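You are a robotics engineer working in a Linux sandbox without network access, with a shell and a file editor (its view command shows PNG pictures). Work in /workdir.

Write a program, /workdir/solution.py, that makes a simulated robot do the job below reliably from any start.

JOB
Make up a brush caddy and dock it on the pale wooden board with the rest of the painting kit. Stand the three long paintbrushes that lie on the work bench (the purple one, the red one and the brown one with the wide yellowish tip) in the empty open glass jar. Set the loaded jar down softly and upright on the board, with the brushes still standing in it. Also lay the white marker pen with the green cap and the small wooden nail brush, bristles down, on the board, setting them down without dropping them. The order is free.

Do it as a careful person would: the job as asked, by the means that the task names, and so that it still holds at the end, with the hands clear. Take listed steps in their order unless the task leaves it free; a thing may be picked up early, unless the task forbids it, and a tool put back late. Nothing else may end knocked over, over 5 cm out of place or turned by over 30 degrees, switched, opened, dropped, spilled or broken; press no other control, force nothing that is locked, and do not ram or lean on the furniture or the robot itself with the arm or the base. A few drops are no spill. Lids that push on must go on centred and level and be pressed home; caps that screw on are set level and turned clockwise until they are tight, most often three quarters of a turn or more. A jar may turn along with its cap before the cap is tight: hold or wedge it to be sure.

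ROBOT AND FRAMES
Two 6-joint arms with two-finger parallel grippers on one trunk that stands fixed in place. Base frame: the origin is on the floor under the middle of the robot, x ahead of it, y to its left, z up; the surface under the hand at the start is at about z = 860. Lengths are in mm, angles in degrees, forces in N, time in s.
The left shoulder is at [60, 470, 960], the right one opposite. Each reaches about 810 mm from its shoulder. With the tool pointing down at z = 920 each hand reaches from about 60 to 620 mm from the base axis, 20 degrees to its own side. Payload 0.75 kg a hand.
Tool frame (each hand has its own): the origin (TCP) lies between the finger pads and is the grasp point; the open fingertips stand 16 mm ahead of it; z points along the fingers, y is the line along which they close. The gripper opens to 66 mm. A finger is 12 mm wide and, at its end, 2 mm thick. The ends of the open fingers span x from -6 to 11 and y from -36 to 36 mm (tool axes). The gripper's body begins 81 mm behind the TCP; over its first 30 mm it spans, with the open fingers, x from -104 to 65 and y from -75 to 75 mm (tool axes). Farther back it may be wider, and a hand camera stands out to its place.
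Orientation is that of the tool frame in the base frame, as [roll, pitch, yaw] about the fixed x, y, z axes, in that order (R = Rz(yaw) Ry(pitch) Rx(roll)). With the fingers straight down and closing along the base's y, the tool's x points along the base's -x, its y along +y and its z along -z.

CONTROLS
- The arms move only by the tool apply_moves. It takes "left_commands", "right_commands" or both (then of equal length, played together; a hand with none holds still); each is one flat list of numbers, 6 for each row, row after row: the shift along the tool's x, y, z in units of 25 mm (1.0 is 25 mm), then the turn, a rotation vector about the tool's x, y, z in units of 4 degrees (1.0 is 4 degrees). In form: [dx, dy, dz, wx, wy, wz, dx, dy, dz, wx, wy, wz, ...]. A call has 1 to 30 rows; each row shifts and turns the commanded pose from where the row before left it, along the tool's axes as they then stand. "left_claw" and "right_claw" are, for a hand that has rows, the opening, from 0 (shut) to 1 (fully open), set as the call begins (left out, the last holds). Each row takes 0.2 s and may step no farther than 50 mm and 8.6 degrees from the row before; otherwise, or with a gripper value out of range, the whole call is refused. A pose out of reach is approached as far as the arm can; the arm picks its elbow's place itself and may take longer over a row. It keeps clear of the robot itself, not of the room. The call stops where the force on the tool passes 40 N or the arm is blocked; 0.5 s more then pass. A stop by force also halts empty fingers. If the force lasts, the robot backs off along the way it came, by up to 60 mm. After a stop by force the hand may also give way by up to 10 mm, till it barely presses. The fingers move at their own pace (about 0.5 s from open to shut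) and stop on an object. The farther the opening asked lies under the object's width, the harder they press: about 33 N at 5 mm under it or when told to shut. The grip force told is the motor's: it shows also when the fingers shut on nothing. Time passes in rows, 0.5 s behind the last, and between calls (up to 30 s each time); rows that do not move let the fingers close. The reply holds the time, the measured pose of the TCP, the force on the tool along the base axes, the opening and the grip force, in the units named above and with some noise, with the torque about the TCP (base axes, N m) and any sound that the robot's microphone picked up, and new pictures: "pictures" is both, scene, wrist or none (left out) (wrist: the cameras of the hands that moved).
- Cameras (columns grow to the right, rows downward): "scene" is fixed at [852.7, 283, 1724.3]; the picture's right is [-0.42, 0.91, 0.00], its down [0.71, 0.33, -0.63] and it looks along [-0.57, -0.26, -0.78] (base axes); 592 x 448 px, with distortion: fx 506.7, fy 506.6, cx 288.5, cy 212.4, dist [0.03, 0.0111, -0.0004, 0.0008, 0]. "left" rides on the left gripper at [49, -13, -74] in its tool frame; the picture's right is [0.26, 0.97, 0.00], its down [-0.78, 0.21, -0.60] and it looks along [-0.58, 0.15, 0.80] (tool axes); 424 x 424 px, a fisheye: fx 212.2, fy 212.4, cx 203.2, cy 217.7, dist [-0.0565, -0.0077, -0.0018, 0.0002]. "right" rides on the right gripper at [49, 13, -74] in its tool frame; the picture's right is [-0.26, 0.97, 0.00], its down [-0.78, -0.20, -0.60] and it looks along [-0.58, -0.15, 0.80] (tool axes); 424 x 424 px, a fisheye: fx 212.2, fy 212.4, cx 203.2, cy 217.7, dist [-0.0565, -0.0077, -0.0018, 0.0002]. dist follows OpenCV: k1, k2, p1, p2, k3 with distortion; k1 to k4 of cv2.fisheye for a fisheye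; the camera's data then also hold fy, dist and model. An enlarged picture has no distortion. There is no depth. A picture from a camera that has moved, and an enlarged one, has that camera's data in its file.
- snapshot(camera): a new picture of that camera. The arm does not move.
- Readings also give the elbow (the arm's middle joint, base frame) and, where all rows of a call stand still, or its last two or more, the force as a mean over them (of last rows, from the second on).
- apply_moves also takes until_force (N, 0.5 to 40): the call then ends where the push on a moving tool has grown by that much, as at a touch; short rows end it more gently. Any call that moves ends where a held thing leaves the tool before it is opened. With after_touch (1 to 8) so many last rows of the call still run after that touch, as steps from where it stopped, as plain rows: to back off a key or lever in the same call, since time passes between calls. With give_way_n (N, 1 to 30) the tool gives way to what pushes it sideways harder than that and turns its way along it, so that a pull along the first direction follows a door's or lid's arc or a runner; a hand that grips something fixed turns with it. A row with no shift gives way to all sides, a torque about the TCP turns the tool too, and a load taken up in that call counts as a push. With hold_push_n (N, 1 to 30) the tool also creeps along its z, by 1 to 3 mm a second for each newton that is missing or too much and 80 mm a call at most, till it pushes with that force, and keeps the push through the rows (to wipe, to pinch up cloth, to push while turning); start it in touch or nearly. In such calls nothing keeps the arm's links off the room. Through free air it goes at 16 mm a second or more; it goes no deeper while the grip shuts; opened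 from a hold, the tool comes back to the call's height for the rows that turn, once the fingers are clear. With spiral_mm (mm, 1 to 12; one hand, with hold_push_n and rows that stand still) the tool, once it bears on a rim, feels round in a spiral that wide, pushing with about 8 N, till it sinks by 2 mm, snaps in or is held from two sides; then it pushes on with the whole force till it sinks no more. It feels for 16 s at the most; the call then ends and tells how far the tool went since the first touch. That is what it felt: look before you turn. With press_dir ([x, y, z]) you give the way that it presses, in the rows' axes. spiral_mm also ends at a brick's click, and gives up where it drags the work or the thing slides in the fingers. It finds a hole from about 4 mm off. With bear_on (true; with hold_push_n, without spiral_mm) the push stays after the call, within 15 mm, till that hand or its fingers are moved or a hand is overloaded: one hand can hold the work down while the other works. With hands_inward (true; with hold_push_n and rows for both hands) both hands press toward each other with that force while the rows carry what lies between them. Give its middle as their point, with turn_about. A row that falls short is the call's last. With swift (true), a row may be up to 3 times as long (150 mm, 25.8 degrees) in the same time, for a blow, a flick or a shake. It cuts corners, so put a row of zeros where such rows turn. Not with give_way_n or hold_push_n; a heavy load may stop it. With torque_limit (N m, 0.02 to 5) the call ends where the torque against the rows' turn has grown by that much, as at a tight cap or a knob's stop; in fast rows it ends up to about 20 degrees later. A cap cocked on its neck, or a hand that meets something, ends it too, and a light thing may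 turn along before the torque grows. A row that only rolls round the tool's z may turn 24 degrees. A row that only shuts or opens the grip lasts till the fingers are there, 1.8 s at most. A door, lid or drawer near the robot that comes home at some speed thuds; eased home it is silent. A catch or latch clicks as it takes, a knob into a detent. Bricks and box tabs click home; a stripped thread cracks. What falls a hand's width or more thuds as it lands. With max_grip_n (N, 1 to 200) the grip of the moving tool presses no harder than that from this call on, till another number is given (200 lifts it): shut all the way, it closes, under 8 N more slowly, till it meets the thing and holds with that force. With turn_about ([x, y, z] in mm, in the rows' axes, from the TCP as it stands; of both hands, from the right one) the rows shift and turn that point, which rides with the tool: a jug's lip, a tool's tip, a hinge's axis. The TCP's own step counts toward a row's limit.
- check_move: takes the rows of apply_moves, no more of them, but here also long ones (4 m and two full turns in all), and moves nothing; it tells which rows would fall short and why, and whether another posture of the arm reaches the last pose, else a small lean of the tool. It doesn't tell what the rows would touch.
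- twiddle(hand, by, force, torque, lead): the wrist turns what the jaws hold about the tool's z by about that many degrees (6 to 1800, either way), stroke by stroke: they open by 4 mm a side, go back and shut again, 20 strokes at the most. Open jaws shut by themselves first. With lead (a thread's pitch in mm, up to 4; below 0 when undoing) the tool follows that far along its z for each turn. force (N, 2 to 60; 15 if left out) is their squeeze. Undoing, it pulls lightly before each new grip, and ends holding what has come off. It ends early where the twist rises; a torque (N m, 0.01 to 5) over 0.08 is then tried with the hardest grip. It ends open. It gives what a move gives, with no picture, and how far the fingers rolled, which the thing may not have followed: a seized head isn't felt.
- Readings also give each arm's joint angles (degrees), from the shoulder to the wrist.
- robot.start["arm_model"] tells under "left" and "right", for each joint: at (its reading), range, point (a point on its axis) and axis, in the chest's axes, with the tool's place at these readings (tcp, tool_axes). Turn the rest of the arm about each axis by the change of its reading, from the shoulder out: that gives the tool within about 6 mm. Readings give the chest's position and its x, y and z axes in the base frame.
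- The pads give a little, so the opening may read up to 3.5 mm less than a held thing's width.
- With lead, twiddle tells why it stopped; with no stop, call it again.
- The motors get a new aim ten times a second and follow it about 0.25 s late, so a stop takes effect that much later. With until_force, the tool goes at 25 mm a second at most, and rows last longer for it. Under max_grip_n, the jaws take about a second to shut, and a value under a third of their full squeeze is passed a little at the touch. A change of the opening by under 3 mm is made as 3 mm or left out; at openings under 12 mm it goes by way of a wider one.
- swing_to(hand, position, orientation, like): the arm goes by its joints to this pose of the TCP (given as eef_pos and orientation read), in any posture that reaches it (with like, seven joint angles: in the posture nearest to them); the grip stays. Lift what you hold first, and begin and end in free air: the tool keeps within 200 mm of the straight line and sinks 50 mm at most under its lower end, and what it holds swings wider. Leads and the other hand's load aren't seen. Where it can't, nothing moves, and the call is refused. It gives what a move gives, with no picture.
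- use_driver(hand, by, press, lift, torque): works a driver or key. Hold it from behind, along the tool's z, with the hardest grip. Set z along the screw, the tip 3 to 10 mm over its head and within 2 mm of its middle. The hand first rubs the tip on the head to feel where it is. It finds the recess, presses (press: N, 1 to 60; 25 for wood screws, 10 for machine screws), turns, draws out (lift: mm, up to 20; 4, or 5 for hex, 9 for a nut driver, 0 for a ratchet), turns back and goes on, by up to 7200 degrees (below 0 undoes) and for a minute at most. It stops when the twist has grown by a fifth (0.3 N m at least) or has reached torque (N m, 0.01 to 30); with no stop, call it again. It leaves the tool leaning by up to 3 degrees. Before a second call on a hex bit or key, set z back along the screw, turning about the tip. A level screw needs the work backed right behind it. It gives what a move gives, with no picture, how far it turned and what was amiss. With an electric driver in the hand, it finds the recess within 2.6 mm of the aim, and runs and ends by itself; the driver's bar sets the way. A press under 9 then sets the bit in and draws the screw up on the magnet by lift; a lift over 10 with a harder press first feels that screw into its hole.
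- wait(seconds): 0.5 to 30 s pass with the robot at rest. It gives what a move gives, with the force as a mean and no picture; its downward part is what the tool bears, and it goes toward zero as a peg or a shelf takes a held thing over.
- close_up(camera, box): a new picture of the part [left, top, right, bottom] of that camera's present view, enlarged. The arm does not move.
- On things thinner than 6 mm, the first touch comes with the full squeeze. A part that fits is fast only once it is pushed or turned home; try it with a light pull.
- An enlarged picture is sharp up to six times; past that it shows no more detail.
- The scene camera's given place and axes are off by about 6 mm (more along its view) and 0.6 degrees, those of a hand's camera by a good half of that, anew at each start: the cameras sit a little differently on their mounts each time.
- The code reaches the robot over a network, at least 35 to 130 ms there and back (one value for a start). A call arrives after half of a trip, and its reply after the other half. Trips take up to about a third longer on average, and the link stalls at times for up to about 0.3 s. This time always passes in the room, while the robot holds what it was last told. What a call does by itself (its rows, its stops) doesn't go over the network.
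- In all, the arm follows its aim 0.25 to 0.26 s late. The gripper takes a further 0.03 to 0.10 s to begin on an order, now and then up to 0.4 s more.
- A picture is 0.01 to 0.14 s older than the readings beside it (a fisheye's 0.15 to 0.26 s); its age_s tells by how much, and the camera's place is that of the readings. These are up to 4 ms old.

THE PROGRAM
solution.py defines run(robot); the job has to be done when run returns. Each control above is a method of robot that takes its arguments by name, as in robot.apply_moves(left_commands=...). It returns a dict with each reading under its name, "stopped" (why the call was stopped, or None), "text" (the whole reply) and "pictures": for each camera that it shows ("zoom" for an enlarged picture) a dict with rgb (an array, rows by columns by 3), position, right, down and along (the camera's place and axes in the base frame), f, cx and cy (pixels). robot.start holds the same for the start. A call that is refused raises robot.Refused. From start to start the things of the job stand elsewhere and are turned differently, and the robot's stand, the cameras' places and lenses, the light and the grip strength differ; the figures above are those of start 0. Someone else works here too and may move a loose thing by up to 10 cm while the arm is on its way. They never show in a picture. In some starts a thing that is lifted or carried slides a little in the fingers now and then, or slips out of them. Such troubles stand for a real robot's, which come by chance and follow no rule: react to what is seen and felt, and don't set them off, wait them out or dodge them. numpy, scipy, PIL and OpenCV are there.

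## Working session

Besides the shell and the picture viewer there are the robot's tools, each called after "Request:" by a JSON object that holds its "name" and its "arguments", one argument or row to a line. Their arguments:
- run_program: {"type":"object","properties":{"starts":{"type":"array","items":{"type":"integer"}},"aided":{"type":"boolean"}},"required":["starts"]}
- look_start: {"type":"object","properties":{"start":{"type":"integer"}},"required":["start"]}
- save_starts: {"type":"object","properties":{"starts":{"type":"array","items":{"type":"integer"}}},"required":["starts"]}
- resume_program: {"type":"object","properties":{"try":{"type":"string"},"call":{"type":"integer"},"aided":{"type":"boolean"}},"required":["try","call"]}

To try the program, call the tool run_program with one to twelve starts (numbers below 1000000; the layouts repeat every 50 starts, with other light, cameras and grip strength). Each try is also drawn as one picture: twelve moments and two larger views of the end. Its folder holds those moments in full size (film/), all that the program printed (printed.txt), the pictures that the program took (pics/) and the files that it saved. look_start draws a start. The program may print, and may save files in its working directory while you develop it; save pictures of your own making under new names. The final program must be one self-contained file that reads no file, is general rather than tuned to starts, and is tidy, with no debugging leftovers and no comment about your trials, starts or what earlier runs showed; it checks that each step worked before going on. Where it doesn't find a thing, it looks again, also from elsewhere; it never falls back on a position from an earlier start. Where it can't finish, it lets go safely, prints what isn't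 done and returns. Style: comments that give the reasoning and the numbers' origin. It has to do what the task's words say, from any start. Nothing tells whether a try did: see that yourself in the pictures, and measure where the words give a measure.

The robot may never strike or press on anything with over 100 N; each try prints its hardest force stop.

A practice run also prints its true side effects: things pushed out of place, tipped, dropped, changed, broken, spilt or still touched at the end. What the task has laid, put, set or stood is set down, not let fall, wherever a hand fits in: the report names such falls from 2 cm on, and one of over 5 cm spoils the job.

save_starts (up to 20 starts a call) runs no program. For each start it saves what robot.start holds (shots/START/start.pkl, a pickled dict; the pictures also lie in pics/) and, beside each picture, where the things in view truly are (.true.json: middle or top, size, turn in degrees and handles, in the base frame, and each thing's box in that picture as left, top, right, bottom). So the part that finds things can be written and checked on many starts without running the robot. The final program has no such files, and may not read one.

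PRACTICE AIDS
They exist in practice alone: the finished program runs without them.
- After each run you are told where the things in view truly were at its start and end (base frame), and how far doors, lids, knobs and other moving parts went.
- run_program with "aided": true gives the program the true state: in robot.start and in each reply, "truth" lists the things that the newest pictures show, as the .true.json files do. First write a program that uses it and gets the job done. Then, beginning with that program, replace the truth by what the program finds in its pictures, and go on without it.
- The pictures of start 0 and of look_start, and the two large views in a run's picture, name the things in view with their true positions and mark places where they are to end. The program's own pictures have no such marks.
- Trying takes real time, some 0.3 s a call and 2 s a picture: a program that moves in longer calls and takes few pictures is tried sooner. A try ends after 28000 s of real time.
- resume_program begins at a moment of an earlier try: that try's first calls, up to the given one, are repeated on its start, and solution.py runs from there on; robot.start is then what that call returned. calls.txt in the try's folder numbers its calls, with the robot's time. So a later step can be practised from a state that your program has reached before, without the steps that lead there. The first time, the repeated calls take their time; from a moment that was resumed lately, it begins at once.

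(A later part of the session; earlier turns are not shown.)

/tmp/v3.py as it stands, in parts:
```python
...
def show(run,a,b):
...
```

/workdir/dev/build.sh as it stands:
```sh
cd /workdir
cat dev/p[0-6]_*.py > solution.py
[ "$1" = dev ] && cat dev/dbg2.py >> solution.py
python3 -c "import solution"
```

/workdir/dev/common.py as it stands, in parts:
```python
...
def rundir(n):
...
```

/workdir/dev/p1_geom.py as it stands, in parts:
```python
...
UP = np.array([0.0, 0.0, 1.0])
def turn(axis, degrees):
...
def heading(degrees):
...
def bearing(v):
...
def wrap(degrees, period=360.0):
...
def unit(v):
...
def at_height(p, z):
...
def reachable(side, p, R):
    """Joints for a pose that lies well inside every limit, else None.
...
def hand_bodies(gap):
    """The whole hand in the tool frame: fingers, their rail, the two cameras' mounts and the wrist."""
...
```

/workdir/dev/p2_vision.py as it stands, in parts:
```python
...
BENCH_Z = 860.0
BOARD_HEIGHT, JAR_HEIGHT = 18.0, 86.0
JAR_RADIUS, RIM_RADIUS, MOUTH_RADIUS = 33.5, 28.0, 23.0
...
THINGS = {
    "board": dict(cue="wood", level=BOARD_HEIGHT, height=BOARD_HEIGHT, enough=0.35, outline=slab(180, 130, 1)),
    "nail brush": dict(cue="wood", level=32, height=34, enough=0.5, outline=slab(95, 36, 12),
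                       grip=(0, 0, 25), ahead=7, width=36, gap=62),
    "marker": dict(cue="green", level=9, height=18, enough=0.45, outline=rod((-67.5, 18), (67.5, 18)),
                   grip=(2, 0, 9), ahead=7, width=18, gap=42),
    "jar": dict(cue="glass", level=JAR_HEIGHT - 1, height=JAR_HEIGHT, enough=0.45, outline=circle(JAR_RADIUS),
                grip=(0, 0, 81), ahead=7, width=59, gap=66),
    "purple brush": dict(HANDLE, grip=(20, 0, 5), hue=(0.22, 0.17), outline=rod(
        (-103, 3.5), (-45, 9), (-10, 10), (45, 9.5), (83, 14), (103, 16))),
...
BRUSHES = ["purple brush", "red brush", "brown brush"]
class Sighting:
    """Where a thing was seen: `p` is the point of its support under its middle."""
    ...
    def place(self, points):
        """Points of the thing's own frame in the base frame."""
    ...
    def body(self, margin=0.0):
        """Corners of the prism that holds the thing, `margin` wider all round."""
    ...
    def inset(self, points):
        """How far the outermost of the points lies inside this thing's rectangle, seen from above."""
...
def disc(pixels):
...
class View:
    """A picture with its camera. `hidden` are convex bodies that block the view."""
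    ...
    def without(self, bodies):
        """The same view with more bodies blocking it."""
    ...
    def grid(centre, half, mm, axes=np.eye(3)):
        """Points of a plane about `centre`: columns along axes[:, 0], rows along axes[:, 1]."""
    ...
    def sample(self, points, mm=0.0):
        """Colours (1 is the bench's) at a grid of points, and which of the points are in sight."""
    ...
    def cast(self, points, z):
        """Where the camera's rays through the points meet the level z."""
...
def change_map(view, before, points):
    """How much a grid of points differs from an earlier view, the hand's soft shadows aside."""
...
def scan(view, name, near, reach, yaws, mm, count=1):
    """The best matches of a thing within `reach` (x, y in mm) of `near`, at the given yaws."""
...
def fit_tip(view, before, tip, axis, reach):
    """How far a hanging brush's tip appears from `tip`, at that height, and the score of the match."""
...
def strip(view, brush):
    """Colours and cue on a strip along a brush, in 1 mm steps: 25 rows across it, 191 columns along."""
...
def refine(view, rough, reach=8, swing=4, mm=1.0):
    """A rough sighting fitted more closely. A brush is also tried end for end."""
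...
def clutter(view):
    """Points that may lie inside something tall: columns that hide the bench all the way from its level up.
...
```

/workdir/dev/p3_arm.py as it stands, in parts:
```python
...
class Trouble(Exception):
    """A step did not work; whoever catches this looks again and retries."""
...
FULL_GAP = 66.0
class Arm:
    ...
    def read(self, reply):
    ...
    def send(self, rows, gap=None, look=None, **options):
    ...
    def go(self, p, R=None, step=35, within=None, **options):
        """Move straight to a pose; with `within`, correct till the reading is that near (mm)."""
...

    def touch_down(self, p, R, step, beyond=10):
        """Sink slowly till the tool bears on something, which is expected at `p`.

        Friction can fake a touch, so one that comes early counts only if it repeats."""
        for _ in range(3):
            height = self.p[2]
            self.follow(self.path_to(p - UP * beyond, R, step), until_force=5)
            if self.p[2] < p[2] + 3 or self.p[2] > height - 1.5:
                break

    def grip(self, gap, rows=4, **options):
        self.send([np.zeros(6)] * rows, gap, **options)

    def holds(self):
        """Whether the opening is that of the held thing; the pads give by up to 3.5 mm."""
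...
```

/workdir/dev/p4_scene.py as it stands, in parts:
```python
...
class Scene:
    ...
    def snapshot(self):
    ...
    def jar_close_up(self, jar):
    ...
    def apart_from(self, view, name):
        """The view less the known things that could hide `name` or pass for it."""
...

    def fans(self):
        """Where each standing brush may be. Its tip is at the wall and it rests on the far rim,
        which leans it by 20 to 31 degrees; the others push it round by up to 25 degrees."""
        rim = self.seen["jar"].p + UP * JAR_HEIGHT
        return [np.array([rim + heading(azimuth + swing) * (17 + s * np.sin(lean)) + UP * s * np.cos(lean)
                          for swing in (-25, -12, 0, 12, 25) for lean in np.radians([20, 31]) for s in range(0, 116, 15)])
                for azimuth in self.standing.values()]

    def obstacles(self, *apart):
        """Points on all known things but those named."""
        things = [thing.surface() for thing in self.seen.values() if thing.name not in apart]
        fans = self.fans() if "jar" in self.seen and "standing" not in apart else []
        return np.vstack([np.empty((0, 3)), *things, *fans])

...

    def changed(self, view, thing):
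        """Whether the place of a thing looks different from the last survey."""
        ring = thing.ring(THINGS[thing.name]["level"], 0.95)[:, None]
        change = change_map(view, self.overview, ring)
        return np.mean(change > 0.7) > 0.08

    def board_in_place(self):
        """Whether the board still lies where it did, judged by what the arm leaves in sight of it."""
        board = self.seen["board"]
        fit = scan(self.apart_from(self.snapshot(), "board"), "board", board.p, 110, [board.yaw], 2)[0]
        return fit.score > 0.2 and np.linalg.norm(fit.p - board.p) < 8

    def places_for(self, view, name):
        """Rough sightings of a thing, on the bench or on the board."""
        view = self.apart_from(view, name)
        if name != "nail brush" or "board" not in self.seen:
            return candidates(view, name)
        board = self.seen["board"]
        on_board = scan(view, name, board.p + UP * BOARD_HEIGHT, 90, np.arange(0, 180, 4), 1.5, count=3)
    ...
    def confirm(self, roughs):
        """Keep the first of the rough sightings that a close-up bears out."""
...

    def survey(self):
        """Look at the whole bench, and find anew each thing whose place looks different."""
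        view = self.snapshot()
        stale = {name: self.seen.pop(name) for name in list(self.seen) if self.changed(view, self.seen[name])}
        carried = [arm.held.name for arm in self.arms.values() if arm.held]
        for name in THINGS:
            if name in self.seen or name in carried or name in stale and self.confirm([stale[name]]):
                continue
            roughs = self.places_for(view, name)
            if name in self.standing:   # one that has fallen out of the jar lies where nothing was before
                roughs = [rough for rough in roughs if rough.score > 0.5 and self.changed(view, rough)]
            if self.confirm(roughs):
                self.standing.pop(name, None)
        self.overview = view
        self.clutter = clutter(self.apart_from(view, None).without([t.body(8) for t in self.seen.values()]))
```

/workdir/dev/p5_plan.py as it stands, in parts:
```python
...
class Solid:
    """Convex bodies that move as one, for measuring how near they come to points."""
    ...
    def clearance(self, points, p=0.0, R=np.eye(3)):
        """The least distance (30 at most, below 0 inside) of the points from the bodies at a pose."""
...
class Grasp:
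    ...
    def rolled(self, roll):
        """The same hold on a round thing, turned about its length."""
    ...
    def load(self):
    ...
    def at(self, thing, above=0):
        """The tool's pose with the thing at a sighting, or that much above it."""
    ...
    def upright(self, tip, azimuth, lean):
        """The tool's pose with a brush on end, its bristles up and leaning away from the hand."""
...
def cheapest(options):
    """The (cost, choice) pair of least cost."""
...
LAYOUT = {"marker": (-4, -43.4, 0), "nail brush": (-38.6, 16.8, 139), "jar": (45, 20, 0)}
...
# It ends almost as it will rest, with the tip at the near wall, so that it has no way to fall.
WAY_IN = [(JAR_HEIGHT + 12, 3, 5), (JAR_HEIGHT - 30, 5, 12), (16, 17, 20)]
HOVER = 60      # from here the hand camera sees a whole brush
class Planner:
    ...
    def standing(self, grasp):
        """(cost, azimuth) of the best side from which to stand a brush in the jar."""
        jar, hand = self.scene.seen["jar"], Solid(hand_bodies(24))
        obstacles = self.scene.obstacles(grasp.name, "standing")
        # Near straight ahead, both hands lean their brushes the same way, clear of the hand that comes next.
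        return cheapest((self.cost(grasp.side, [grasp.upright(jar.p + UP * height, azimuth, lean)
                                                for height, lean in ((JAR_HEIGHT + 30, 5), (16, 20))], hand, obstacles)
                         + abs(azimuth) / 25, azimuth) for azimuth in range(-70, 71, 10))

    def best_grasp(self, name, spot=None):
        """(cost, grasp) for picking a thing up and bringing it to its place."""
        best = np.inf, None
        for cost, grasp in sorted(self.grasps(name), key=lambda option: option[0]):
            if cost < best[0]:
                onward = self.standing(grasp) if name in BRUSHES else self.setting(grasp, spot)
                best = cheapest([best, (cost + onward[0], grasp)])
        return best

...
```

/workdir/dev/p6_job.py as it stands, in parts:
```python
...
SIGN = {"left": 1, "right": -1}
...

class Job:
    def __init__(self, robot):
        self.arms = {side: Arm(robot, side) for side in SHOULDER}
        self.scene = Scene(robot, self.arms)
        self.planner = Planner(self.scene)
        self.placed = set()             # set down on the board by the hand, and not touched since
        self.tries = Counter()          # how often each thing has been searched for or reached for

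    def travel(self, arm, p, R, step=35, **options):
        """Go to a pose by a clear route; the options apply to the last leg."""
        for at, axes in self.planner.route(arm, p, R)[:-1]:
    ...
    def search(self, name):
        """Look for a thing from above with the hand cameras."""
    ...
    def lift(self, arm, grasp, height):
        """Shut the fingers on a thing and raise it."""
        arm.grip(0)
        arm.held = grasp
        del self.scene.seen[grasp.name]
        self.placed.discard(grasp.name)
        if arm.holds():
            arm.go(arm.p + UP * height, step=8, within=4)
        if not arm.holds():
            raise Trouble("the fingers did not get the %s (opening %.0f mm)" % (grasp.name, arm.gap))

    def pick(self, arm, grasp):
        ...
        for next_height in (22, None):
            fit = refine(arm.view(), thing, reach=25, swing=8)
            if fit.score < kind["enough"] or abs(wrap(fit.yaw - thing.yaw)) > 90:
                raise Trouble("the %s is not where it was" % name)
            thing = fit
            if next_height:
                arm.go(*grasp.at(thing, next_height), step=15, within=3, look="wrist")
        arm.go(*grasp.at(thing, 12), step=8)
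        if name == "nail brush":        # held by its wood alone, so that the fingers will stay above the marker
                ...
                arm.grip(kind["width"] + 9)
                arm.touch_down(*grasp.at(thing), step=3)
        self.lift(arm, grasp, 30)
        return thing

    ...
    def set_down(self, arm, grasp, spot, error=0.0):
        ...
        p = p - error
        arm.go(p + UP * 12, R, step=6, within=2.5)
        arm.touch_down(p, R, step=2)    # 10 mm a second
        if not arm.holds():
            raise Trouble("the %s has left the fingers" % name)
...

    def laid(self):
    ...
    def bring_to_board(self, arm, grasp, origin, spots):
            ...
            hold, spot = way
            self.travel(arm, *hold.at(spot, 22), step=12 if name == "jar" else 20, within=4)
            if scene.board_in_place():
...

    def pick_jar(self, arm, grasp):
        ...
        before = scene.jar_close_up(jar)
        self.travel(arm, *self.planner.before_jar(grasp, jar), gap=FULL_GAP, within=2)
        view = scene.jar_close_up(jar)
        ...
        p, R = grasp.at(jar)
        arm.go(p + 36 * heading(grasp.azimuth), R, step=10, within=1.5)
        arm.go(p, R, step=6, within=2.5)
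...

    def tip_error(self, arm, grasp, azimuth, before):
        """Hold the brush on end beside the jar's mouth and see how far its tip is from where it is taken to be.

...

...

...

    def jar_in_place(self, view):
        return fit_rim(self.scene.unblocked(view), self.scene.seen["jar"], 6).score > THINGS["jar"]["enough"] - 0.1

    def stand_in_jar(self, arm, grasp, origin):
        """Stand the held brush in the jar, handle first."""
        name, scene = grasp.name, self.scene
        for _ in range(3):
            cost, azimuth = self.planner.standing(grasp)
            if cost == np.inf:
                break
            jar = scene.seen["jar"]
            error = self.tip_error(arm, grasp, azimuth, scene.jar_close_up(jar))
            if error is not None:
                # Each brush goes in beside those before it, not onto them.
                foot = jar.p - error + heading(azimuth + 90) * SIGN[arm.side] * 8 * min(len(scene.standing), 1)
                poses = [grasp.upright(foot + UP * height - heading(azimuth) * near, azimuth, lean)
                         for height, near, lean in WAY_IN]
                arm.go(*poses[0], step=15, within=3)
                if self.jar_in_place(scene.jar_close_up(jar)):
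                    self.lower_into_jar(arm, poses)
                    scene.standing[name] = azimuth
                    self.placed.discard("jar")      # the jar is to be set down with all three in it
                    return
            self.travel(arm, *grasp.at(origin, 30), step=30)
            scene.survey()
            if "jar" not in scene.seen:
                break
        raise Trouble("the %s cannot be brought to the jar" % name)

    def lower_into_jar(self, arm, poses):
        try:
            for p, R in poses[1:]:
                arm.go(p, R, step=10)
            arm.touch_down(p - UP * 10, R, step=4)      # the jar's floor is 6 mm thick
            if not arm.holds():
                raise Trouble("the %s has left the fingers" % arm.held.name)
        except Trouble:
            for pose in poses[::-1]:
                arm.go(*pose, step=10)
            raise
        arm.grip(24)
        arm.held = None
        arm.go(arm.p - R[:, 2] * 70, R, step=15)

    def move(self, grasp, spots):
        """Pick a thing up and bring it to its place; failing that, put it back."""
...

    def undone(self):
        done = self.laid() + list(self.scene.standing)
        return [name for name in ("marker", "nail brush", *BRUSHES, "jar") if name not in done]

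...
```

View /workdir/view/a.png

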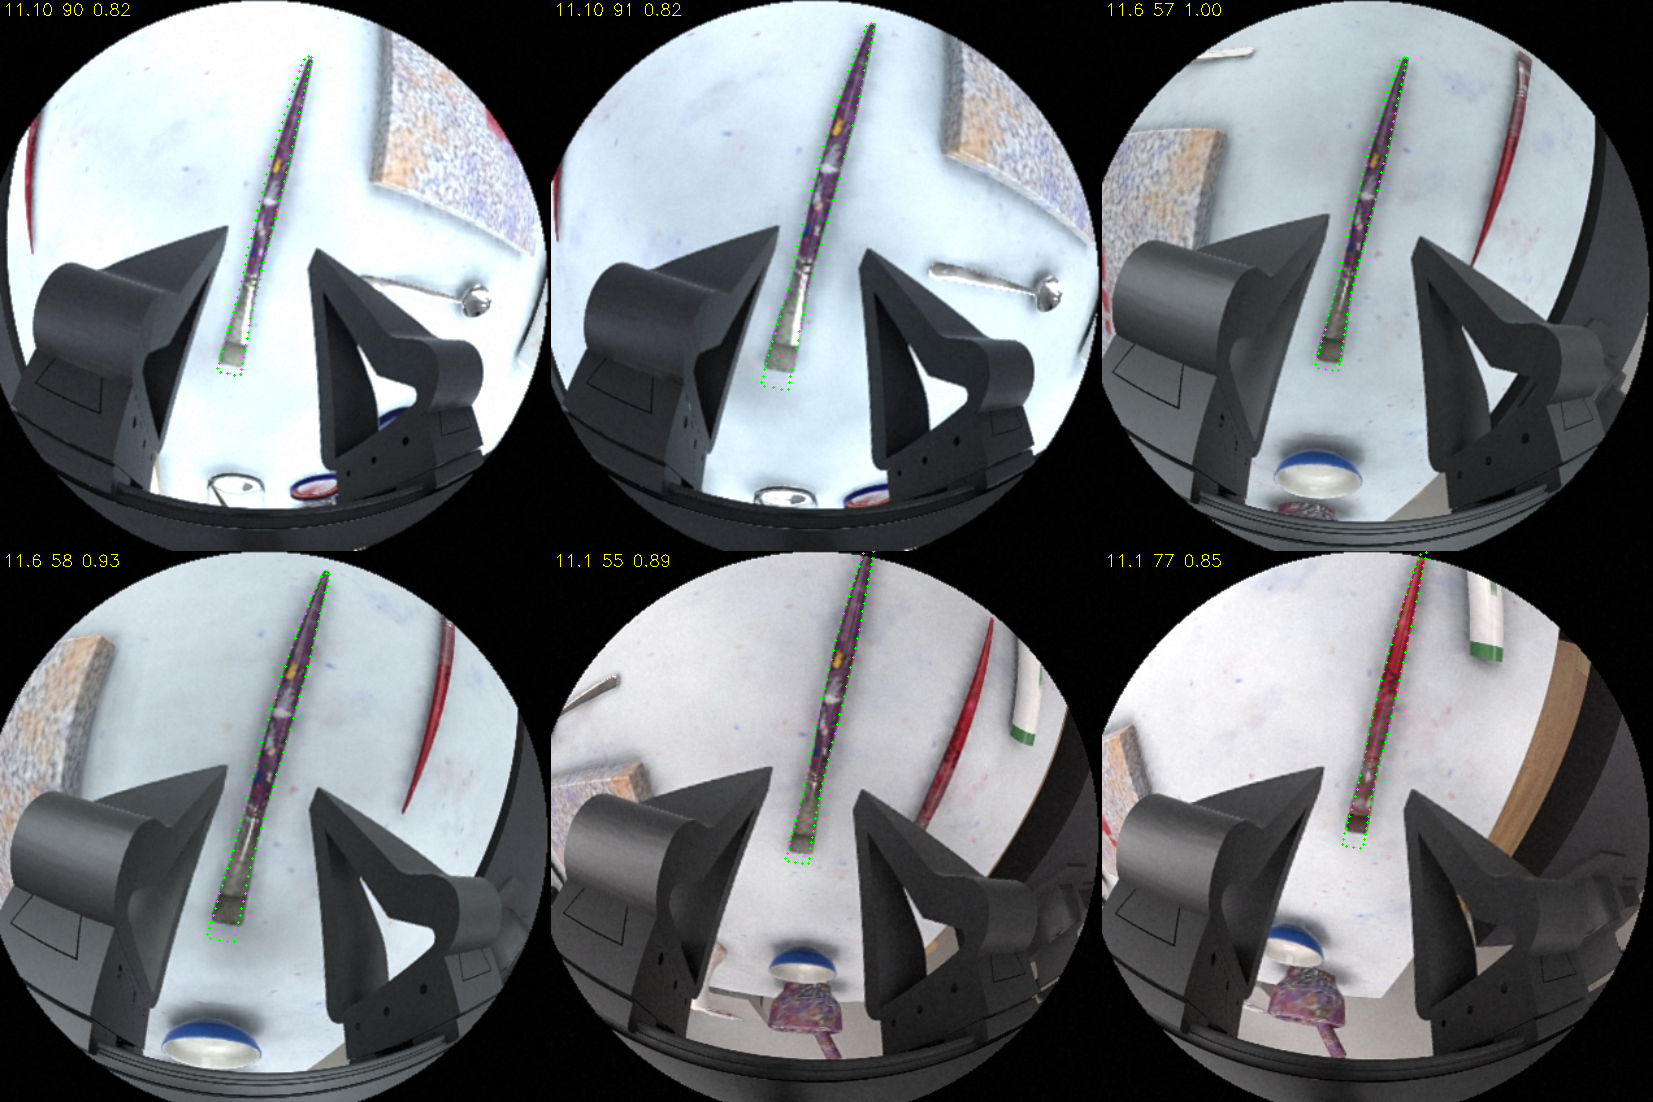

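```bash
cd /workdir && cat > /tmp/v4.py <<'EOF'
exec(open('/workdir/dev/common.py').read())
import re
ix=[]
for s in range(1,13):
    txt=open(rundir('11.%d'%s)+'/printed.txt').read()
    b=re.search(r'inspect -> <board .*? err \[(.*?)\]',txt); bias=np.array(b.group(1).split(),float)
    for m in re.finditer(r' (\d+) fit_held -> <([a-z ]+) \[.*?s(\S+) err \[(.*?)\] (\S+)> <.*? err \[(.*?)\] (\S+)>\(\[.*?\], \S+ (\d+), \[(\S+),',txt):
        f=np.array(m.group(4).split(),float)-bias; n=np.array(m.group(6).split(),float)-bias
        print(s,m.group(1),m.group(2),'score',m.group(3),'fit',f,m.group(5),'| none',n,m.group(7),'tilt',m.group(8),'foot',m.group(9))
    for l in txt.split('\n'):
        m=re.search(r'~(\d+) (.*?) by \[(.*?)\]',l)
        if m and np.linalg.norm(np.array(m.group(3).split(),float))>25: print('      ',l[:130])
EOF
python3 /tmp/v4.py
```

```text
1 34 nail brush score 0.53 fit [0.9 1.5] -1 | none [-3.9 -0.1] 3 tilt 1 foot 898.0
1 147 marker score 0.87 fit [2.1 2.7] 3 | none [-13.1   5.9] 3 tilt 28 foot 887.0
          ~19 marker pen by [ 15. -54.   0.] to [347.0, 166.0, 869.0] yaw -82.0 -81.0 tilt 0
2 29 nail brush score 0.43 fit [2.8 0. ] 1 | none [ 6.  -1.6] 1 tilt 2 foot 897.0
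2 157 marker score 0.54 fit [ 1.9 -0.4] 2 | none [-5.3 -4.4] -1 tilt 45 foot 895.0
          ~38 red flat brush by [-12.  64.   0.] to [302.0, 304.0, 865.0] yaw 107.0 108.0 tilt 0
3 31 marker score 0.60 fit [-0.5 -0.8] 2 | none [ -2.1 -12. ] -2 tilt 1 foot 903.0
3 52 nail brush score 0.42 fit [-15.  -21.2] -1 | none [-4.6 -8.4] 5 tilt 1 foot 903.0
4 33 nail brush score 0.32 fit [-3.2 -2.3] -1 | none [ -8.  -15.9] 0 tilt 6 foot 902.0
4 142 marker score 0.50 fit [-1.2 -4.5] 3 | none [-8.4 -1.3] 6 tilt 39 foot 891.0
4 167 nail brush score 0.61 fit [ 2.  -3.6] 4 | none [-5.2  5.2] 4 tilt 7 foot 880.0
          ~41 purple flat brush by [ 4. 58.  0.] to [430.0, 256.0, 865.0] yaw -104.0 -104.0 tilt 1
          ~42 purple flat brush by [ 2. 29.  0.] to [432.0, 285.0, 865.0] yaw -104.0 -104.0 tilt 1
5 35 nail brush score 0.39 fit [-4.2 -7. ] 10 | none [-1.8 -7. ] 4 tilt 0 foot 902.0
5 131 marker score 0.71 fit [-3.2 -1.6] -0 | none [-2.4  2.4] -2 tilt 2 foot 905.0
6 29 marker score 0.64 fit [-1.5 -0.6] -1 | none [ 0.9 -0.6] -1 tilt 5 foot 897.0
6 48 nail brush score 0.58 fit [-1.7 -1.9] -4 | none [-0.9 12.5] -1 tilt 3 foot 899.0
7 30 marker score 0.69 fit [-0.2  0.1] -3 | none [-2.6 -1.5] -3 tilt 6 foot 892.0
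7 51 nail brush score 0.45 fit [-1.1  2.1] -6 | none [-9.1  2.9] -3 tilt 8 foot 894.0
8 29 marker score 0.63 fit [0.3 0. ] 3 | none [ 1.1 -5.6] 3 tilt 4 foot 896.0
8 52 nail brush score 0.41 fit [ 3.  -3.8] -1 | none [1.4 1. ] -1 tilt 1 foot 896.0
          ~60 red flat brush by [25. 68.  0.] to [390.0, 419.0, 865.0] yaw 170.0 172.0 tilt 0
9 30 marker score 0.62 fit [1.5 2.7] -1 | none [ 3.9 -2.1] 5 tilt 5 foot 897.0
9 50 nail brush score 0.57 fit [0.6 1.1] -3 | none [2.2 8.3] 0 tilt 4 foot 895.0
10 31 marker score 0.67 fit [13.  -7.4] 7 | none [ -0.6 -17. ] 1 tilt 10 foot 880.0
10 56 nail brush score 0.51 fit [-0.4 -0.6] -3 | none [-0.4 -5.4] -0 tilt 2 foot 896.0
          ~105 open empty jar by [-15.  23.   9.] to [483.0, -17.0, 912.0] yaw -166.0 -161.0 tilt 32
          ~105 wide bristle brush by [-65.  61.  -9.] to [455.0, 19.0, 943.0] yaw 5.0 126.0 tilt 134
          ~108 wide bristle brush by [ 25. -28.   9.] to [481.0, -17.0, 953.0] yaw 132.0 136.0 tilt 116
          ~115 red flat brush by [ 19. -72.   0.] to [289.0, 210.0, 865.0] yaw 104.0 104.0 tilt 0
11 31 marker score 0.37 fit [-15.3 -13.8] -4 | none [ -1.7 -24.2] -1 tilt 10 foot 889.0
11 53 nail brush score 0.91 fit [  2.3 -17.1] -4 | none [ 1.5 -5.1] 2 tilt 3 foot 903.0
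12 29 marker score 0.81 fit [2.6 2.3] -1 | none [-3.8  0.7] 2 tilt 2 foot 892.0
12 49 nail brush score 0.62 fit [-0.7 -1. ] 0 | none [ -7.1 -15.4] 0 tilt 3 foot 898.0
```

```bash
cd /workdir && python3 dev/overlay.py 3 11.3:52 11.10:31 11.11:31,53 11.4:33 11.5:35 && python3 -c "
import cv2; a=cv2.imread('view/a.png'); cv2.imwrite('view/a.png',cv2.resize(a,None,fx=0.7,fy=0.7,interpolation=cv2.INTER_AREA))"
```

```text
(no output)
```

View /workdir/view/a.png

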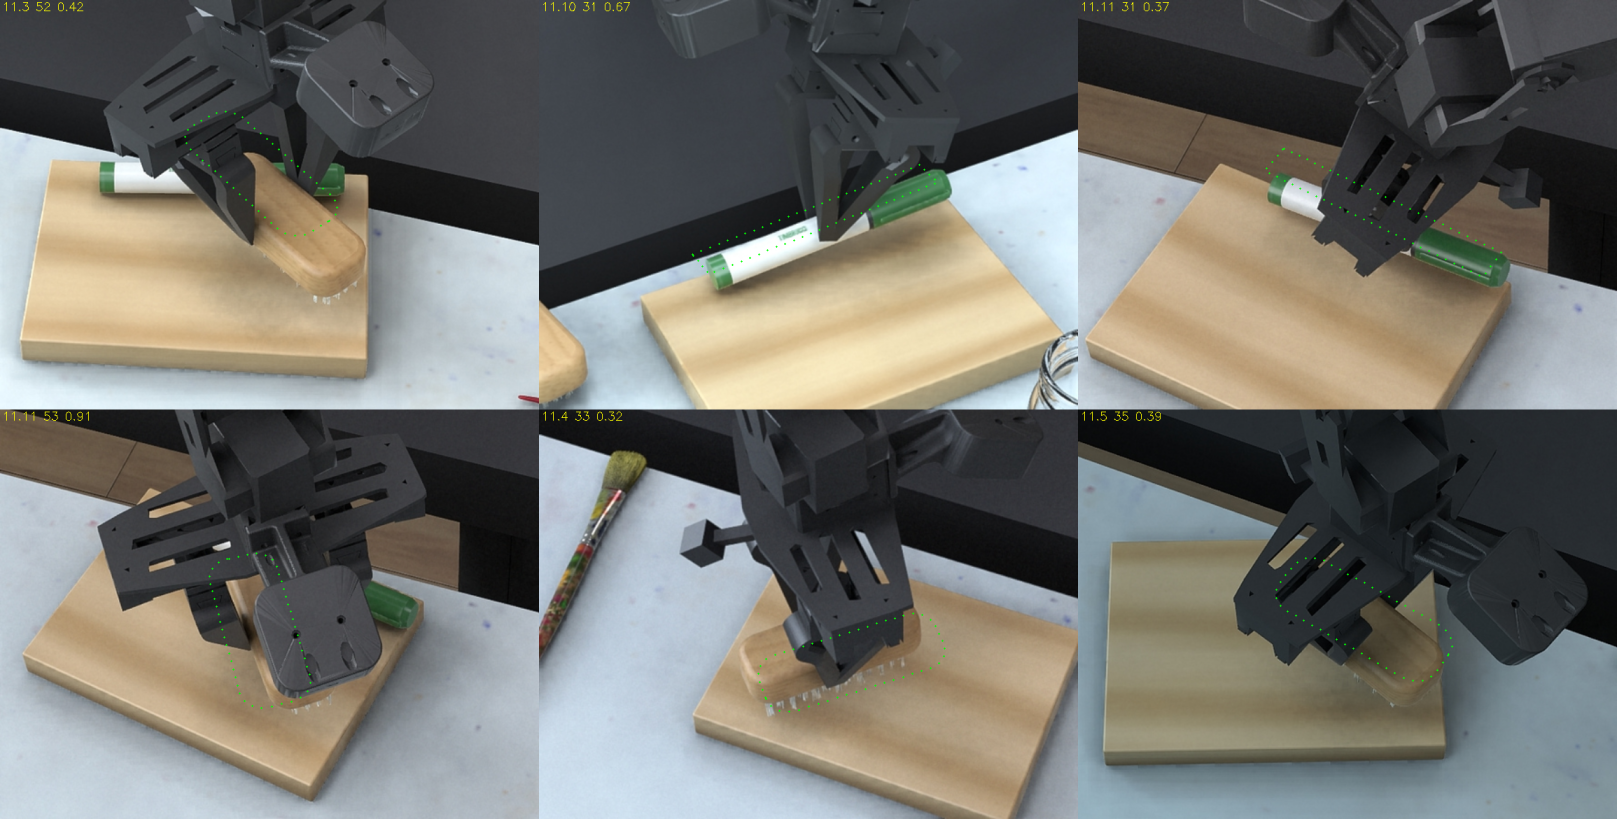

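```bash
cd /workdir && cp -r dev /tmp/dev_before_013 && python3 - <<'EOF'
import re
def sub(f,a,b,n=1):
    s=open(f).read(); assert s.count(a)>=1,(f,a); open(f,'w').write(s.replace(a,b) if n==0 else s.replace(a,b,n))
def between(f,a,b,new):
    s=open(f).read(); i=s.index(a); j=s.index(b,i) if b else len(s); open(f,'w').write(s[:i]+new+s[j:])

# ---- arm
between('dev/p3_arm.py','    def touch_down(','    def grip(','''    def touch_down(self, lowest):
        """Sink till the tool bears on something; False if it finds nothing above the height `lowest`.

        Friction would trip a stop on force, but a held push discounts it. At 3 N the tool
        creeps by about 7 mm a second, so a call that gains under 2 mm has met the ground."""
        while self.p[2] > lowest:
            height = self.p[2]
            self.send([np.zeros(6)] * 9, hold_push_n=3, press_dir=[float(v) for v in -UP @ self.R])
            if self.reply["stopped"] or self.p[2] > height - 2:
                return True
        return False

''')

# ---- scene
between('dev/p4_scene.py','    def fans(self):','    def obstacles(','''    def fans(self):
        """Where each standing brush may be. Its tip is at the wall and it rests on the far rim,
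        which leans it by 20 to 31 degrees; the next ones may push it round along the rim."""
        rim = self.seen["jar"].p + UP * JAR_HEIGHT
        return [np.array([rim + heading(azimuth + swing) * (17 + s * np.sin(lean)) + UP * s * np.cos(lean)
                          for swing in range(-45, 46, 15) for lean in np.radians([20, 31]) for s in range(0, 116, 15)])
                for azimuth in self.standing.values()]

''')
between('dev/p4_scene.py','    def changed(self','    def board_in_place(','''    def changed(self, view, thing):
        """Whether what can be seen of a thing's place looks different from the last survey."""
        ring = thing.ring(THINGS[thing.name]["level"], 0.95)[:, None]
        return np.mean(change_map(self.apart_from(view, thing.name), self.overview, ring) > 0.7) > 0.08

    def hidden(self, view, thing):
        """Whether so much of a thing is out of sight that it can't be expected to be recognised."""
        return self.apart_from(view, thing.name).sample(thing.ring(THINGS[thing.name]["level"])[:, None])[1].mean() < 0.75

    def rises_from_jar(self, brush):
        """Whether a brush that seems to lie on the bench is a standing one: it starts in the jar's mouth."""
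        jar = self.seen.get("jar")
        if jar is None or not self.standing:
            return False
        line = brush.place([(x, 0, 5) for x in range(-160, 161, 5)])
        return np.linalg.norm(self.overview.cast(line, jar.p[2] + JAR_HEIGHT) - jar.p - UP * JAR_HEIGHT, axis=1).min() < MOUTH_RADIUS

''')
between('dev/p4_scene.py','    def survey(self):',None,'''    def survey(self):
        """Look at the whole bench, and find anew each thing whose place looks different.

        Things that can hide others come first, and the brushes that should be standing last."""
        view = self.snapshot()
        carried = [arm.held.name for arm in self.arms.values() if arm.held]
        for name in sorted(THINGS, key=lambda name: name in self.standing):
            last = self.seen.get(name)
            if name in carried or last and (not self.changed(view, last) or self.confirm([last])):
                continue
            roughs = self.places_for(view, name)
            if name in self.standing:   # it is looked for only in case it has fallen out
                roughs = [rough for rough in roughs if rough.score > 0.55 and not self.rises_from_jar(rough)]
            if not self.confirm(roughs) and last and not self.hidden(view, last):
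                del self.seen[name]
        self.overview = view
        self.clutter = clutter(self.apart_from(view, None).without([t.body(8) for t in self.seen.values()]))

    def bare_spots(self, around):
        """Points of the bench, up to 270 mm from a point, with nothing but bench for 25 mm all round."""
        points = View.grid(at_height(around, BENCH_Z), (270, 270), 5)
        colours, seen = self.snapshot().sample(points, 5)
        bare = seen & (colours.min(-1) > 0.7) & (np.ptp(colours, axis=-1) < 0.12)
        return points[::6, ::6][cv2.erode(bare.astype(np.uint8), disc(11))[::6, ::6] > 0]

''')
# order of THINGS: jar before the small things
s=open('dev/p2_vision.py').read()
jar=s[s.index('    "jar": dict(cue="glass"'):s.index('    "purple brush": dict(')]
s=s.replace(jar,''); s=s.replace('    "nail brush": dict(cue="wood"',jar.replace('width=59','width=58')+'    "nail brush": dict(cue="wood"')
open('dev/p2_vision.py','w').write(s)

# ---- planner
sub('dev/p5_plan.py','''    def best_grasp(self''','''    def gauging_spot(self, grasp, azimuth):
        """A bare spot near the jar on which the held brush can be stood on end, or None."""
        jar, hand = self.scene.seen["jar"], Solid(hand_bodies(10) + [grasp.rolled(0).load()])
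        obstacles, options = self.scene.obstacles(grasp.name), []
        for spot in self.scene.bare_spots(jar.p):
            # Near the jar the arm errs alike; 130 mm off, the jar can't have been pushed there meanwhile.
            distance = np.linalg.norm(spot - jar.p)
            if distance > 130:
                poses = [grasp.upright(spot + UP * height, azimuth, WAY_IN[0][2]) for height in (-20, 30)]
                options.append((self.cost(grasp.side, poses, hand, obstacles) + distance / 40, spot))
        cost, spot = cheapest(options)
        return spot if cost < 25 else None

    def best_grasp(self''')
sub('dev/p5_plan.py','WAY_IN = [(JAR_HEIGHT + 12, 3, 5), (JAR_HEIGHT - 30, 5, 12), (16, 17, 20)]','WAY_IN = [(JAR_HEIGHT + 14, 3, 5), (JAR_HEIGHT - 30, 5, 12), (11, 17, 20)]')
sub('dev/p5_plan.py','((JAR_HEIGHT + 30, 5), (16, 20))','((JAR_HEIGHT + 30, 5), (11, 20))')

# ---- job
f='dev/p6_job.py'
sub(f,'''        self.placed.discard(grasp.name)
''','''        self.scene.standing.pop(grasp.name, None)
        self.placed.discard(grasp.name)
''')
between(f,'            fit = refine(arm.view(), thing','            thing = fit','''            fit = scan(arm.view(), name, thing.p, 25, thing.yaw + np.arange(-8, 9), 1)[0]
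            if fit.score < kind["enough"] - 0.1:
                raise Trouble("the %s is not where it was" % name)
''')
between(f,'        arm.go(*grasp.at(thing, 12), step=8)','        self.lift(arm, grasp, 30)','''        arm.go(*grasp.at(thing, 10), step=8)
        if name == "nail brush":        # held by its wood alone, so that the fingers will stay above the marker
            arm.go(*grasp.at(thing), step=5, within=2.5)
        else:                           # the fingertips have to get down to the bench
            lowest = grasp.at(thing, -15)[0][2]
            arm.touch_down(lowest)
            if grasp.roll:              # the lower finger of a rolled hand rises as they close
                arm.grip(kind["width"] + 9)
                arm.touch_down(lowest)
''')
sub(f,'''        arm.go(p + UP * 12, R, step=6, within=2.5)
        arm.touch_down(p, R, step=2)    # 10 mm a second
''','''        arm.go(p + UP * 20, R, step=6, within=2.5)
        arm.go(p + UP * 14, R, step=3)
        arm.touch_down(p[2] - 20)
''')
sub(f,'''*hold.at(spot, 22), step=12 if name == "jar" else 20, within=4)''','''*hold.at(spot, 25), step=12 if name == "jar" else 20, within=4, look="wrist")''')
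sub(f,'''gap=FULL_GAP, within=2)''','''gap=FULL_GAP, within=2, look="wrist")''')
sub(f,'''step=10, within=1.5)''','''step=10, within=1.5, look="wrist")''')
between(f,'    def tip_error(','    def jar_in_place(','''    def gauge(self, arm, grasp, azimuth):
        """How much higher the held brush's tip is than the readings put it, felt by standing it on the bench.

        That may be 20 mm either way, and one camera can't tell it from an error to the side."""
        spot = self.planner.gauging_spot(grasp, azimuth)
        if spot is None:
            return 0.0
        p, R = grasp.upright(spot, azimuth, WAY_IN[0][2])
        self.travel(arm, p + UP * 45, R, step=30, within=6)
        arm.go(p + UP * 25, R, step=8)
        touched = arm.touch_down(p[2] - 28)
        error = p[2] - arm.p[2]
        arm.go(p + UP * 60, R, step=20)
        if not touched or not arm.holds() or error < -30:
            raise Trouble("the %s has slipped in the fingers" % grasp.name)
        return error

    def sight_tip(self, arm, pose, tip, azimuth, before):
        """How far the held brush's tip appears from `tip`, where the pose should put it; None if it doesn't show."""
        view = self.scene.jar_close_up(self.scene.seen["jar"])
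        if not self.jar_in_place(view):
            raise JarMoved
        p, R = pose
        believed = arm.p + arm.R @ R.T @ (tip - p)
        shift, score = fit_tip(view, before, believed, turn(heading(azimuth + 90), WAY_IN[0][2]) @ UP, 35)
        return shift if score > 0.6 else None

    def tip_error(self, arm, grasp, azimuth, error, before):
        """Hold the brush on end beside the jar's mouth and see how far its tip is off to the side."""
        jar, lean = self.scene.seen["jar"], WAY_IN[0][2]
        axis = turn(heading(azimuth + 90), lean) @ UP

        def darkness(tip):      # the dark handle shows best against a pale background
            axes = np.column_stack([axis, unit(np.cross(axis, before.position - tip))])
            return np.mean(before.sample(View.grid(tip + 25 * axis, (55, 14), 2, axes))[0][..., 1] < 0.6)

        tips = [jar.p + UP * (JAR_HEIGHT + 25) + 45 * heading(azimuth + swing) for swing in range(120, 241, 30)]
        tips = [tip for tip in tips if reachable(arm.side, *grasp.upright(tip - error, azimuth, lean)) is not None]
        for tip in sorted(tips, key=darkness)[:3]:
            pose = grasp.upright(tip - error, azimuth, lean)
            self.travel(arm, *pose, step=30, within=4)
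            shift = self.sight_tip(arm, pose, tip, azimuth, before)
            if shift is not None:
                return shift
        raise Trouble("the tip of the %s does not show" % grasp.name)

''')
between(f,'    def stand_in_jar(','    def move(','''    def stand_in_jar(self, arm, grasp, origin):
        """Stand the held brush in the jar, handle first."""
        name, scene = grasp.name, self.scene
        for _ in range(3):
            cost, azimuth = self.planner.standing(grasp)
            if cost == np.inf:
                break
            try:
                self.lower_into_jar(arm, self.aim_at_jar(arm, grasp, azimuth))
            except JarMoved:
                self.travel(arm, *grasp.at(origin, 30), step=30)
                scene.survey()
                if "jar" in scene.seen:
                    continue
                break
            scene.standing[name] = azimuth
            self.placed.discard("jar")      # the jar is to be set down with all three in it
            return
        raise Trouble("the %s cannot be brought to the jar" % name)

    def aim_at_jar(self, arm, grasp, azimuth):
        """Bring the held brush's tip over the jar's mouth; gives the poses that lead in from there."""
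        scene, jar = self.scene, self.scene.seen["jar"]
        error = UP * self.gauge(arm, grasp, azimuth)
        before = scene.jar_close_up(jar)
        error = error + self.tip_error(arm, grasp, azimuth, error, before)
        # Each brush goes in beside those before it, not onto them.
        foot = jar.p + heading(azimuth + 90) * SIGN[arm.side] * 8 * min(len(scene.standing), 1)
        tips = [(foot + UP * height - heading(azimuth) * near, lean) for height, near, lean in WAY_IN]
        for _ in range(3):
            poses = [grasp.upright(tip - error, azimuth, lean) for tip, lean in tips]
            arm.go(*poses[0], step=15, within=3)
            shift = self.sight_tip(arm, poses[0], tips[0][0], azimuth, before)
            if shift is None or np.linalg.norm(shift) < 5:      # it may not show against another brush
                return poses
            error = error + shift
        raise Trouble("the tip of the %s does not stay over the jar" % grasp.name)

    def lower_into_jar(self, arm, poses):
        """Lower the brush till its tip is about 5 mm above the jar's floor, let go and draw back."""
        try:
            arm.go(*poses[1], step=10)
            arm.go(*poses[2], step=8)
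            if not arm.holds() or arm.p[2] > poses[2][0][2] + 12:
                raise Trouble("the %s does not go into the jar" % arm.held.name)
        except Trouble:
            for pose in poses[::-1]:
                arm.go(*pose, step=10)
            raise
        arm.grip(24)
        arm.held = None
        arm.go(arm.p - arm.R[:, 2] * 70, step=15)

''')
sub(f,'done = self.laid() + list(self.scene.standing)','done = self.laid() + [name for name in self.scene.standing if name not in self.scene.seen]')
sub(f,'''

class Job:''','''

class JarMoved(Exception):
    """The jar is no longer where the brush was being aimed."""


class Job:''')
EOF
cat > dev/dbg2.py <<'EOF'

# ======================= DEV LOGGER =======================
import pickle,time,traceback,builtins
np.set_printoptions(precision=1,suppress=True,linewidth=220)
TN={'purple brush':'purple flat brush','red brush':'red flat brush','brown brush':'wide bristle brush','marker':'marker pen','nail brush':'nail brush','board':'birch painting panel','jar':'open empty jar'}
LOG=[]; TAG=['']; TRUE={}; JOB=[]; TRACE=[]; NOTES=[]
def print(*a):
    s=' '.join(map(str,a)); TRACE.append(s)
    if s.startswith(('Looking','Not in','   STOP','   SOUND')): NOTES.append('%d %s'%(len(LOG)-1,s.strip().replace('Looking again: ','')[:70]))
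def _truth(r):
    for t in r.get('truth') or []:
        o=TRUE.get(t['name']); TRUE[t['name']]=t
        if o and 'centre' in t and 'centre' in o:
            d=np.array(t['centre'])-o['centre']; held=[TN[a.held.name] for a in JOB[0].arms.values() if a.held] if JOB else []
            if 'open empty jar' in held: held+=[TN[b] for b in BRUSHES]
            if t['name'] not in held and (np.linalg.norm(d)>4 or abs(wrap(t.get('yaw',0)-o.get('yaw',0)))>8):
                print('   ~%d'%(len(LOG)-1),t['name'],'by',d,'to',t['centre'],'yaw',o.get('yaw'),t.get('yaw'),'tilt',t.get('tilt'))
                if np.linalg.norm(d)>25 or t['name'] not in [TN[b] for b in BRUSHES] and np.linalg.norm(d)>8: NOTES.append('~%d %s %s'%(len(LOG)-1,t['name'][:10],d.astype(int)))
        if t['name']=='open empty jar' and t['tilt']>6 and not(o and o['tilt']>6): NOTES.append('%d jar tilt %d'%(len(LOG)-1,t['tilt']))
class Logged:
    def __init__(s,robot): s._r=robot; s.start=robot.start; s.Refused=robot.Refused; LOG.append(('start',robot.start)); _truth(robot.start)
    def __getattr__(s,n):
        f=getattr(s._r,n)
        def g(**k):
            r=f(**k); r['call']=(n,k); LOG.append((TAG[-1],r)); _truth(r)
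            if r.get('stopped'): print('   STOP %d'%(len(LOG)-1),r['stopped'])
            snd=[l for l in r.get('text','').split('\n') if 'sound' in l.lower() or 'hear' in l.lower()]
            if snd: print('   SOUND %d'%(len(LOG)-1),snd)
            return r
        return g
def _err(f):
    t=TRUE.get(TN[f.name])
    if not t: return ''
    return 'err %s %.0f'%((f.p-t['centre'])[:2],0 if f.name=='jar' else wrap(f.yaw-t['yaw'],180 if f.name in('board','nail brush') else 360))
def _t(n):
    t=TRUE.get(TN[n]); return t and (t['centre'],t['yaw'],t['tilt'],t.get('foot_top_z'))
def _fmt(v):
    if isinstance(v,Grasp): return '<%s %s az%d t%d r%d>'%(v.side,v.name,v.azimuth,v.tilt,v.roll)
    if isinstance(v,Sighting): return '<%s %s y%.0f s%.2f %s>'%(v.name,v.p,v.yaw,v.score,_err(v))
    if isinstance(v,tuple): return ' '.join(map(_fmt,v))
    if isinstance(v,(float,np.floating)): return '%.2f'%v
    if isinstance(v,list) and v and isinstance(v[0],Sighting): return _fmt(v[0])
    if isinstance(v,(Arm,View,Job,Scene,Planner,dict,list)) or getattr(v,'ndim',0)==2: return ''
    return str(v)
def _wrap(owner,name,pre=False,post=True,only=None,extra=None):
    f=owner.get(name) if isinstance(owner,dict) else getattr(owner,name,None)
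    if f is None: return
    def g(*a,**k):
        top=TAG[-1]; show=only is None or top in only
        if pre and show: print('%d'%len(LOG),name,_fmt(a))
        TAG.append(name if pre else top)
        try: r=f(*a,**k)
        finally: TAG.pop()
        if post and show: print('  %d'%(len(LOG)-1),name,'->',_fmt(r),extra(a,r) if extra else '')
        return r
    if isinstance(owner,dict): owner[name]=g
    else: setattr(owner,name,g)
_G=globals()
def _touch(a,r):
    arm=a[0]; s='z %.1f gap %.1f F %s'%(arm.p[2],arm.gap,arm.reply[arm.side+'_force'])
    if arm.held and TRUE:
        t=_t(arm.held.name); s+=' '+str(t)
        if min(abs(t[3][0]-860),abs(t[3][0]-878))>2.5: NOTES.append('%d touch %s foot %d'%(len(LOG)-1,arm.held.name,t[3][0]))
    return s
def _inset(n):
    b=TRUE[TN['board']]; t=TRUE[TN[n]]
    return Sighting('board',b['centre'],b['yaw']).inset(Sighting(n,t['centre'],t['yaw']).ring(0))
def _apart(n,m):
    a,b=(Sighting(k,at_height(TRUE[TN[k]]['centre'],0),TRUE[TN[k]]['yaw']) for k in(n,m))
    return Solid([a.body()]).clearance(b.ring(9))
def _over(a,r):
    if not TRUE: return ''
    arm=a[1]; b=TRUE[TN[arm.held.name]]; h=heading(b['yaw']); c=abs(np.cos(np.radians(b['yaw']-bearing(arm.R[:,2]))))
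    lean=np.radians(min(abs(90-b['tilt'])/max(c,0.3),12)); tip=np.array(b['centre'])+THINGS[arm.held.name]['outline'].min(0)[0]*(h*np.sin(lean)+UP*np.cos(lean))
    d=tip-TRUE[TN['jar']]['centre']-UP*43
    if np.hypot(*d[:2])>15 or abs(d[2]-WAY_IN[0][0]+JAR_HEIGHT)>7: NOTES.append('%d tip at %s'%(len(LOG)-1,d.round()))
    return 'true tip rel rim %s'%d
for _n in('calibrate','search','pick','pick_jar','bring_to_board','stand_in_jar','lower_into_jar','set_down'): _wrap(Job,_n,True,False)
_wrap(Scene,'survey',True,False); _wrap(Scene,'inspect'); _wrap(Scene,'board_in_place'); _wrap(_G,'fit_held',extra=lambda a,r:_fmt(a[1])+str(_t(r.name)))
_wrap(_G,'scan',only=['pick']); _wrap(_G,'fit_rim',only=['pick_jar','stand_in_jar','bring_to_board']); _wrap(_G,'fit_tip'); _wrap(_G,'fit_fingers'); _wrap(_G,'fit_board'); _wrap(_G,'fit_jar')
_wrap(Planner,'roomiest'); _wrap(Planner,'standing',only=['stand_in_jar']); _wrap(Planner,'cost_after_docking'); _wrap(Planner,'gauging_spot'); _wrap(Job,'gauge'); _wrap(Job,'aim_at_jar',extra=_over)
_wrap(Arm,'touch_down',extra=_touch); _wrap(Scene,'hidden',extra=lambda a,r:a[2].name)
_wrap(Job,'lift',extra=lambda a,r:'gap %.1f'%a[1].gap)
_wrap(Job,'lower_into_jar',extra=lambda a,r:TRUE and str([_t(n) for n in BRUSHES+['jar'] if _t(n)[0][2]>890]))
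_i=Job.__init__
def _init(s,r): _i(s,r); JOB.append(s)
Job.__init__=_init
_run=run
def run(robot):
    t0=time.process_time()
    try: _run(Logged(robot))
    except Exception: builtins.print(traceback.format_exc()[-900:]); print(traceback.format_exc())
    finally:
        end='calls %d cpu %.0f'%(len(LOG),time.process_time()-t0); print('END',end)
        if TRUE:
            for n in TN: print('   ',n,_t(n))
            j=np.array(_t('jar')[0]); bad=[n for n in BRUSHES if np.hypot(*(_t(n)[0]-j)[:2])>45 or abs(_t(n)[3][0]-882)>9 or _t(n)[3][1]<1030]
            bad+=[n for n in LAYOUT if abs(_t(n)[3][0]-878)>2 or _inset(n)<-8 or n!='marker' and _t(n)[2]>5]
            end=('BAD %s '%bad if bad else 'OK ')+end+' inset %s apart %s'%([int(_inset(n)) for n in LAYOUT],[int(_apart(*p)) for p in(('marker','nail brush'),('marker','jar'),('nail brush','jar'))])
        builtins.print(end,'|','; '.join(NOTES[:9]))
        open('trace.txt','w').write('\n'.join(TRACE))
        for _,r in LOG:
            for p in (r.get('pictures') or {}).values(): p['rgb']=cv2.imencode('.jpg',np.ascontiguousarray(p['rgb'][:,:,::-1]),[cv2.IMWRITE_JPEG_QUALITY,97,cv2.IMWRITE_JPEG_SAMPLING_FACTOR,cv2.IMWRITE_JPEG_SAMPLING_FACTOR_444])[1]
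        pickle.dump(LOG,open('log.pkl','wb'))
EOF
sh dev/build.sh dev
```

```text
(no output)
```

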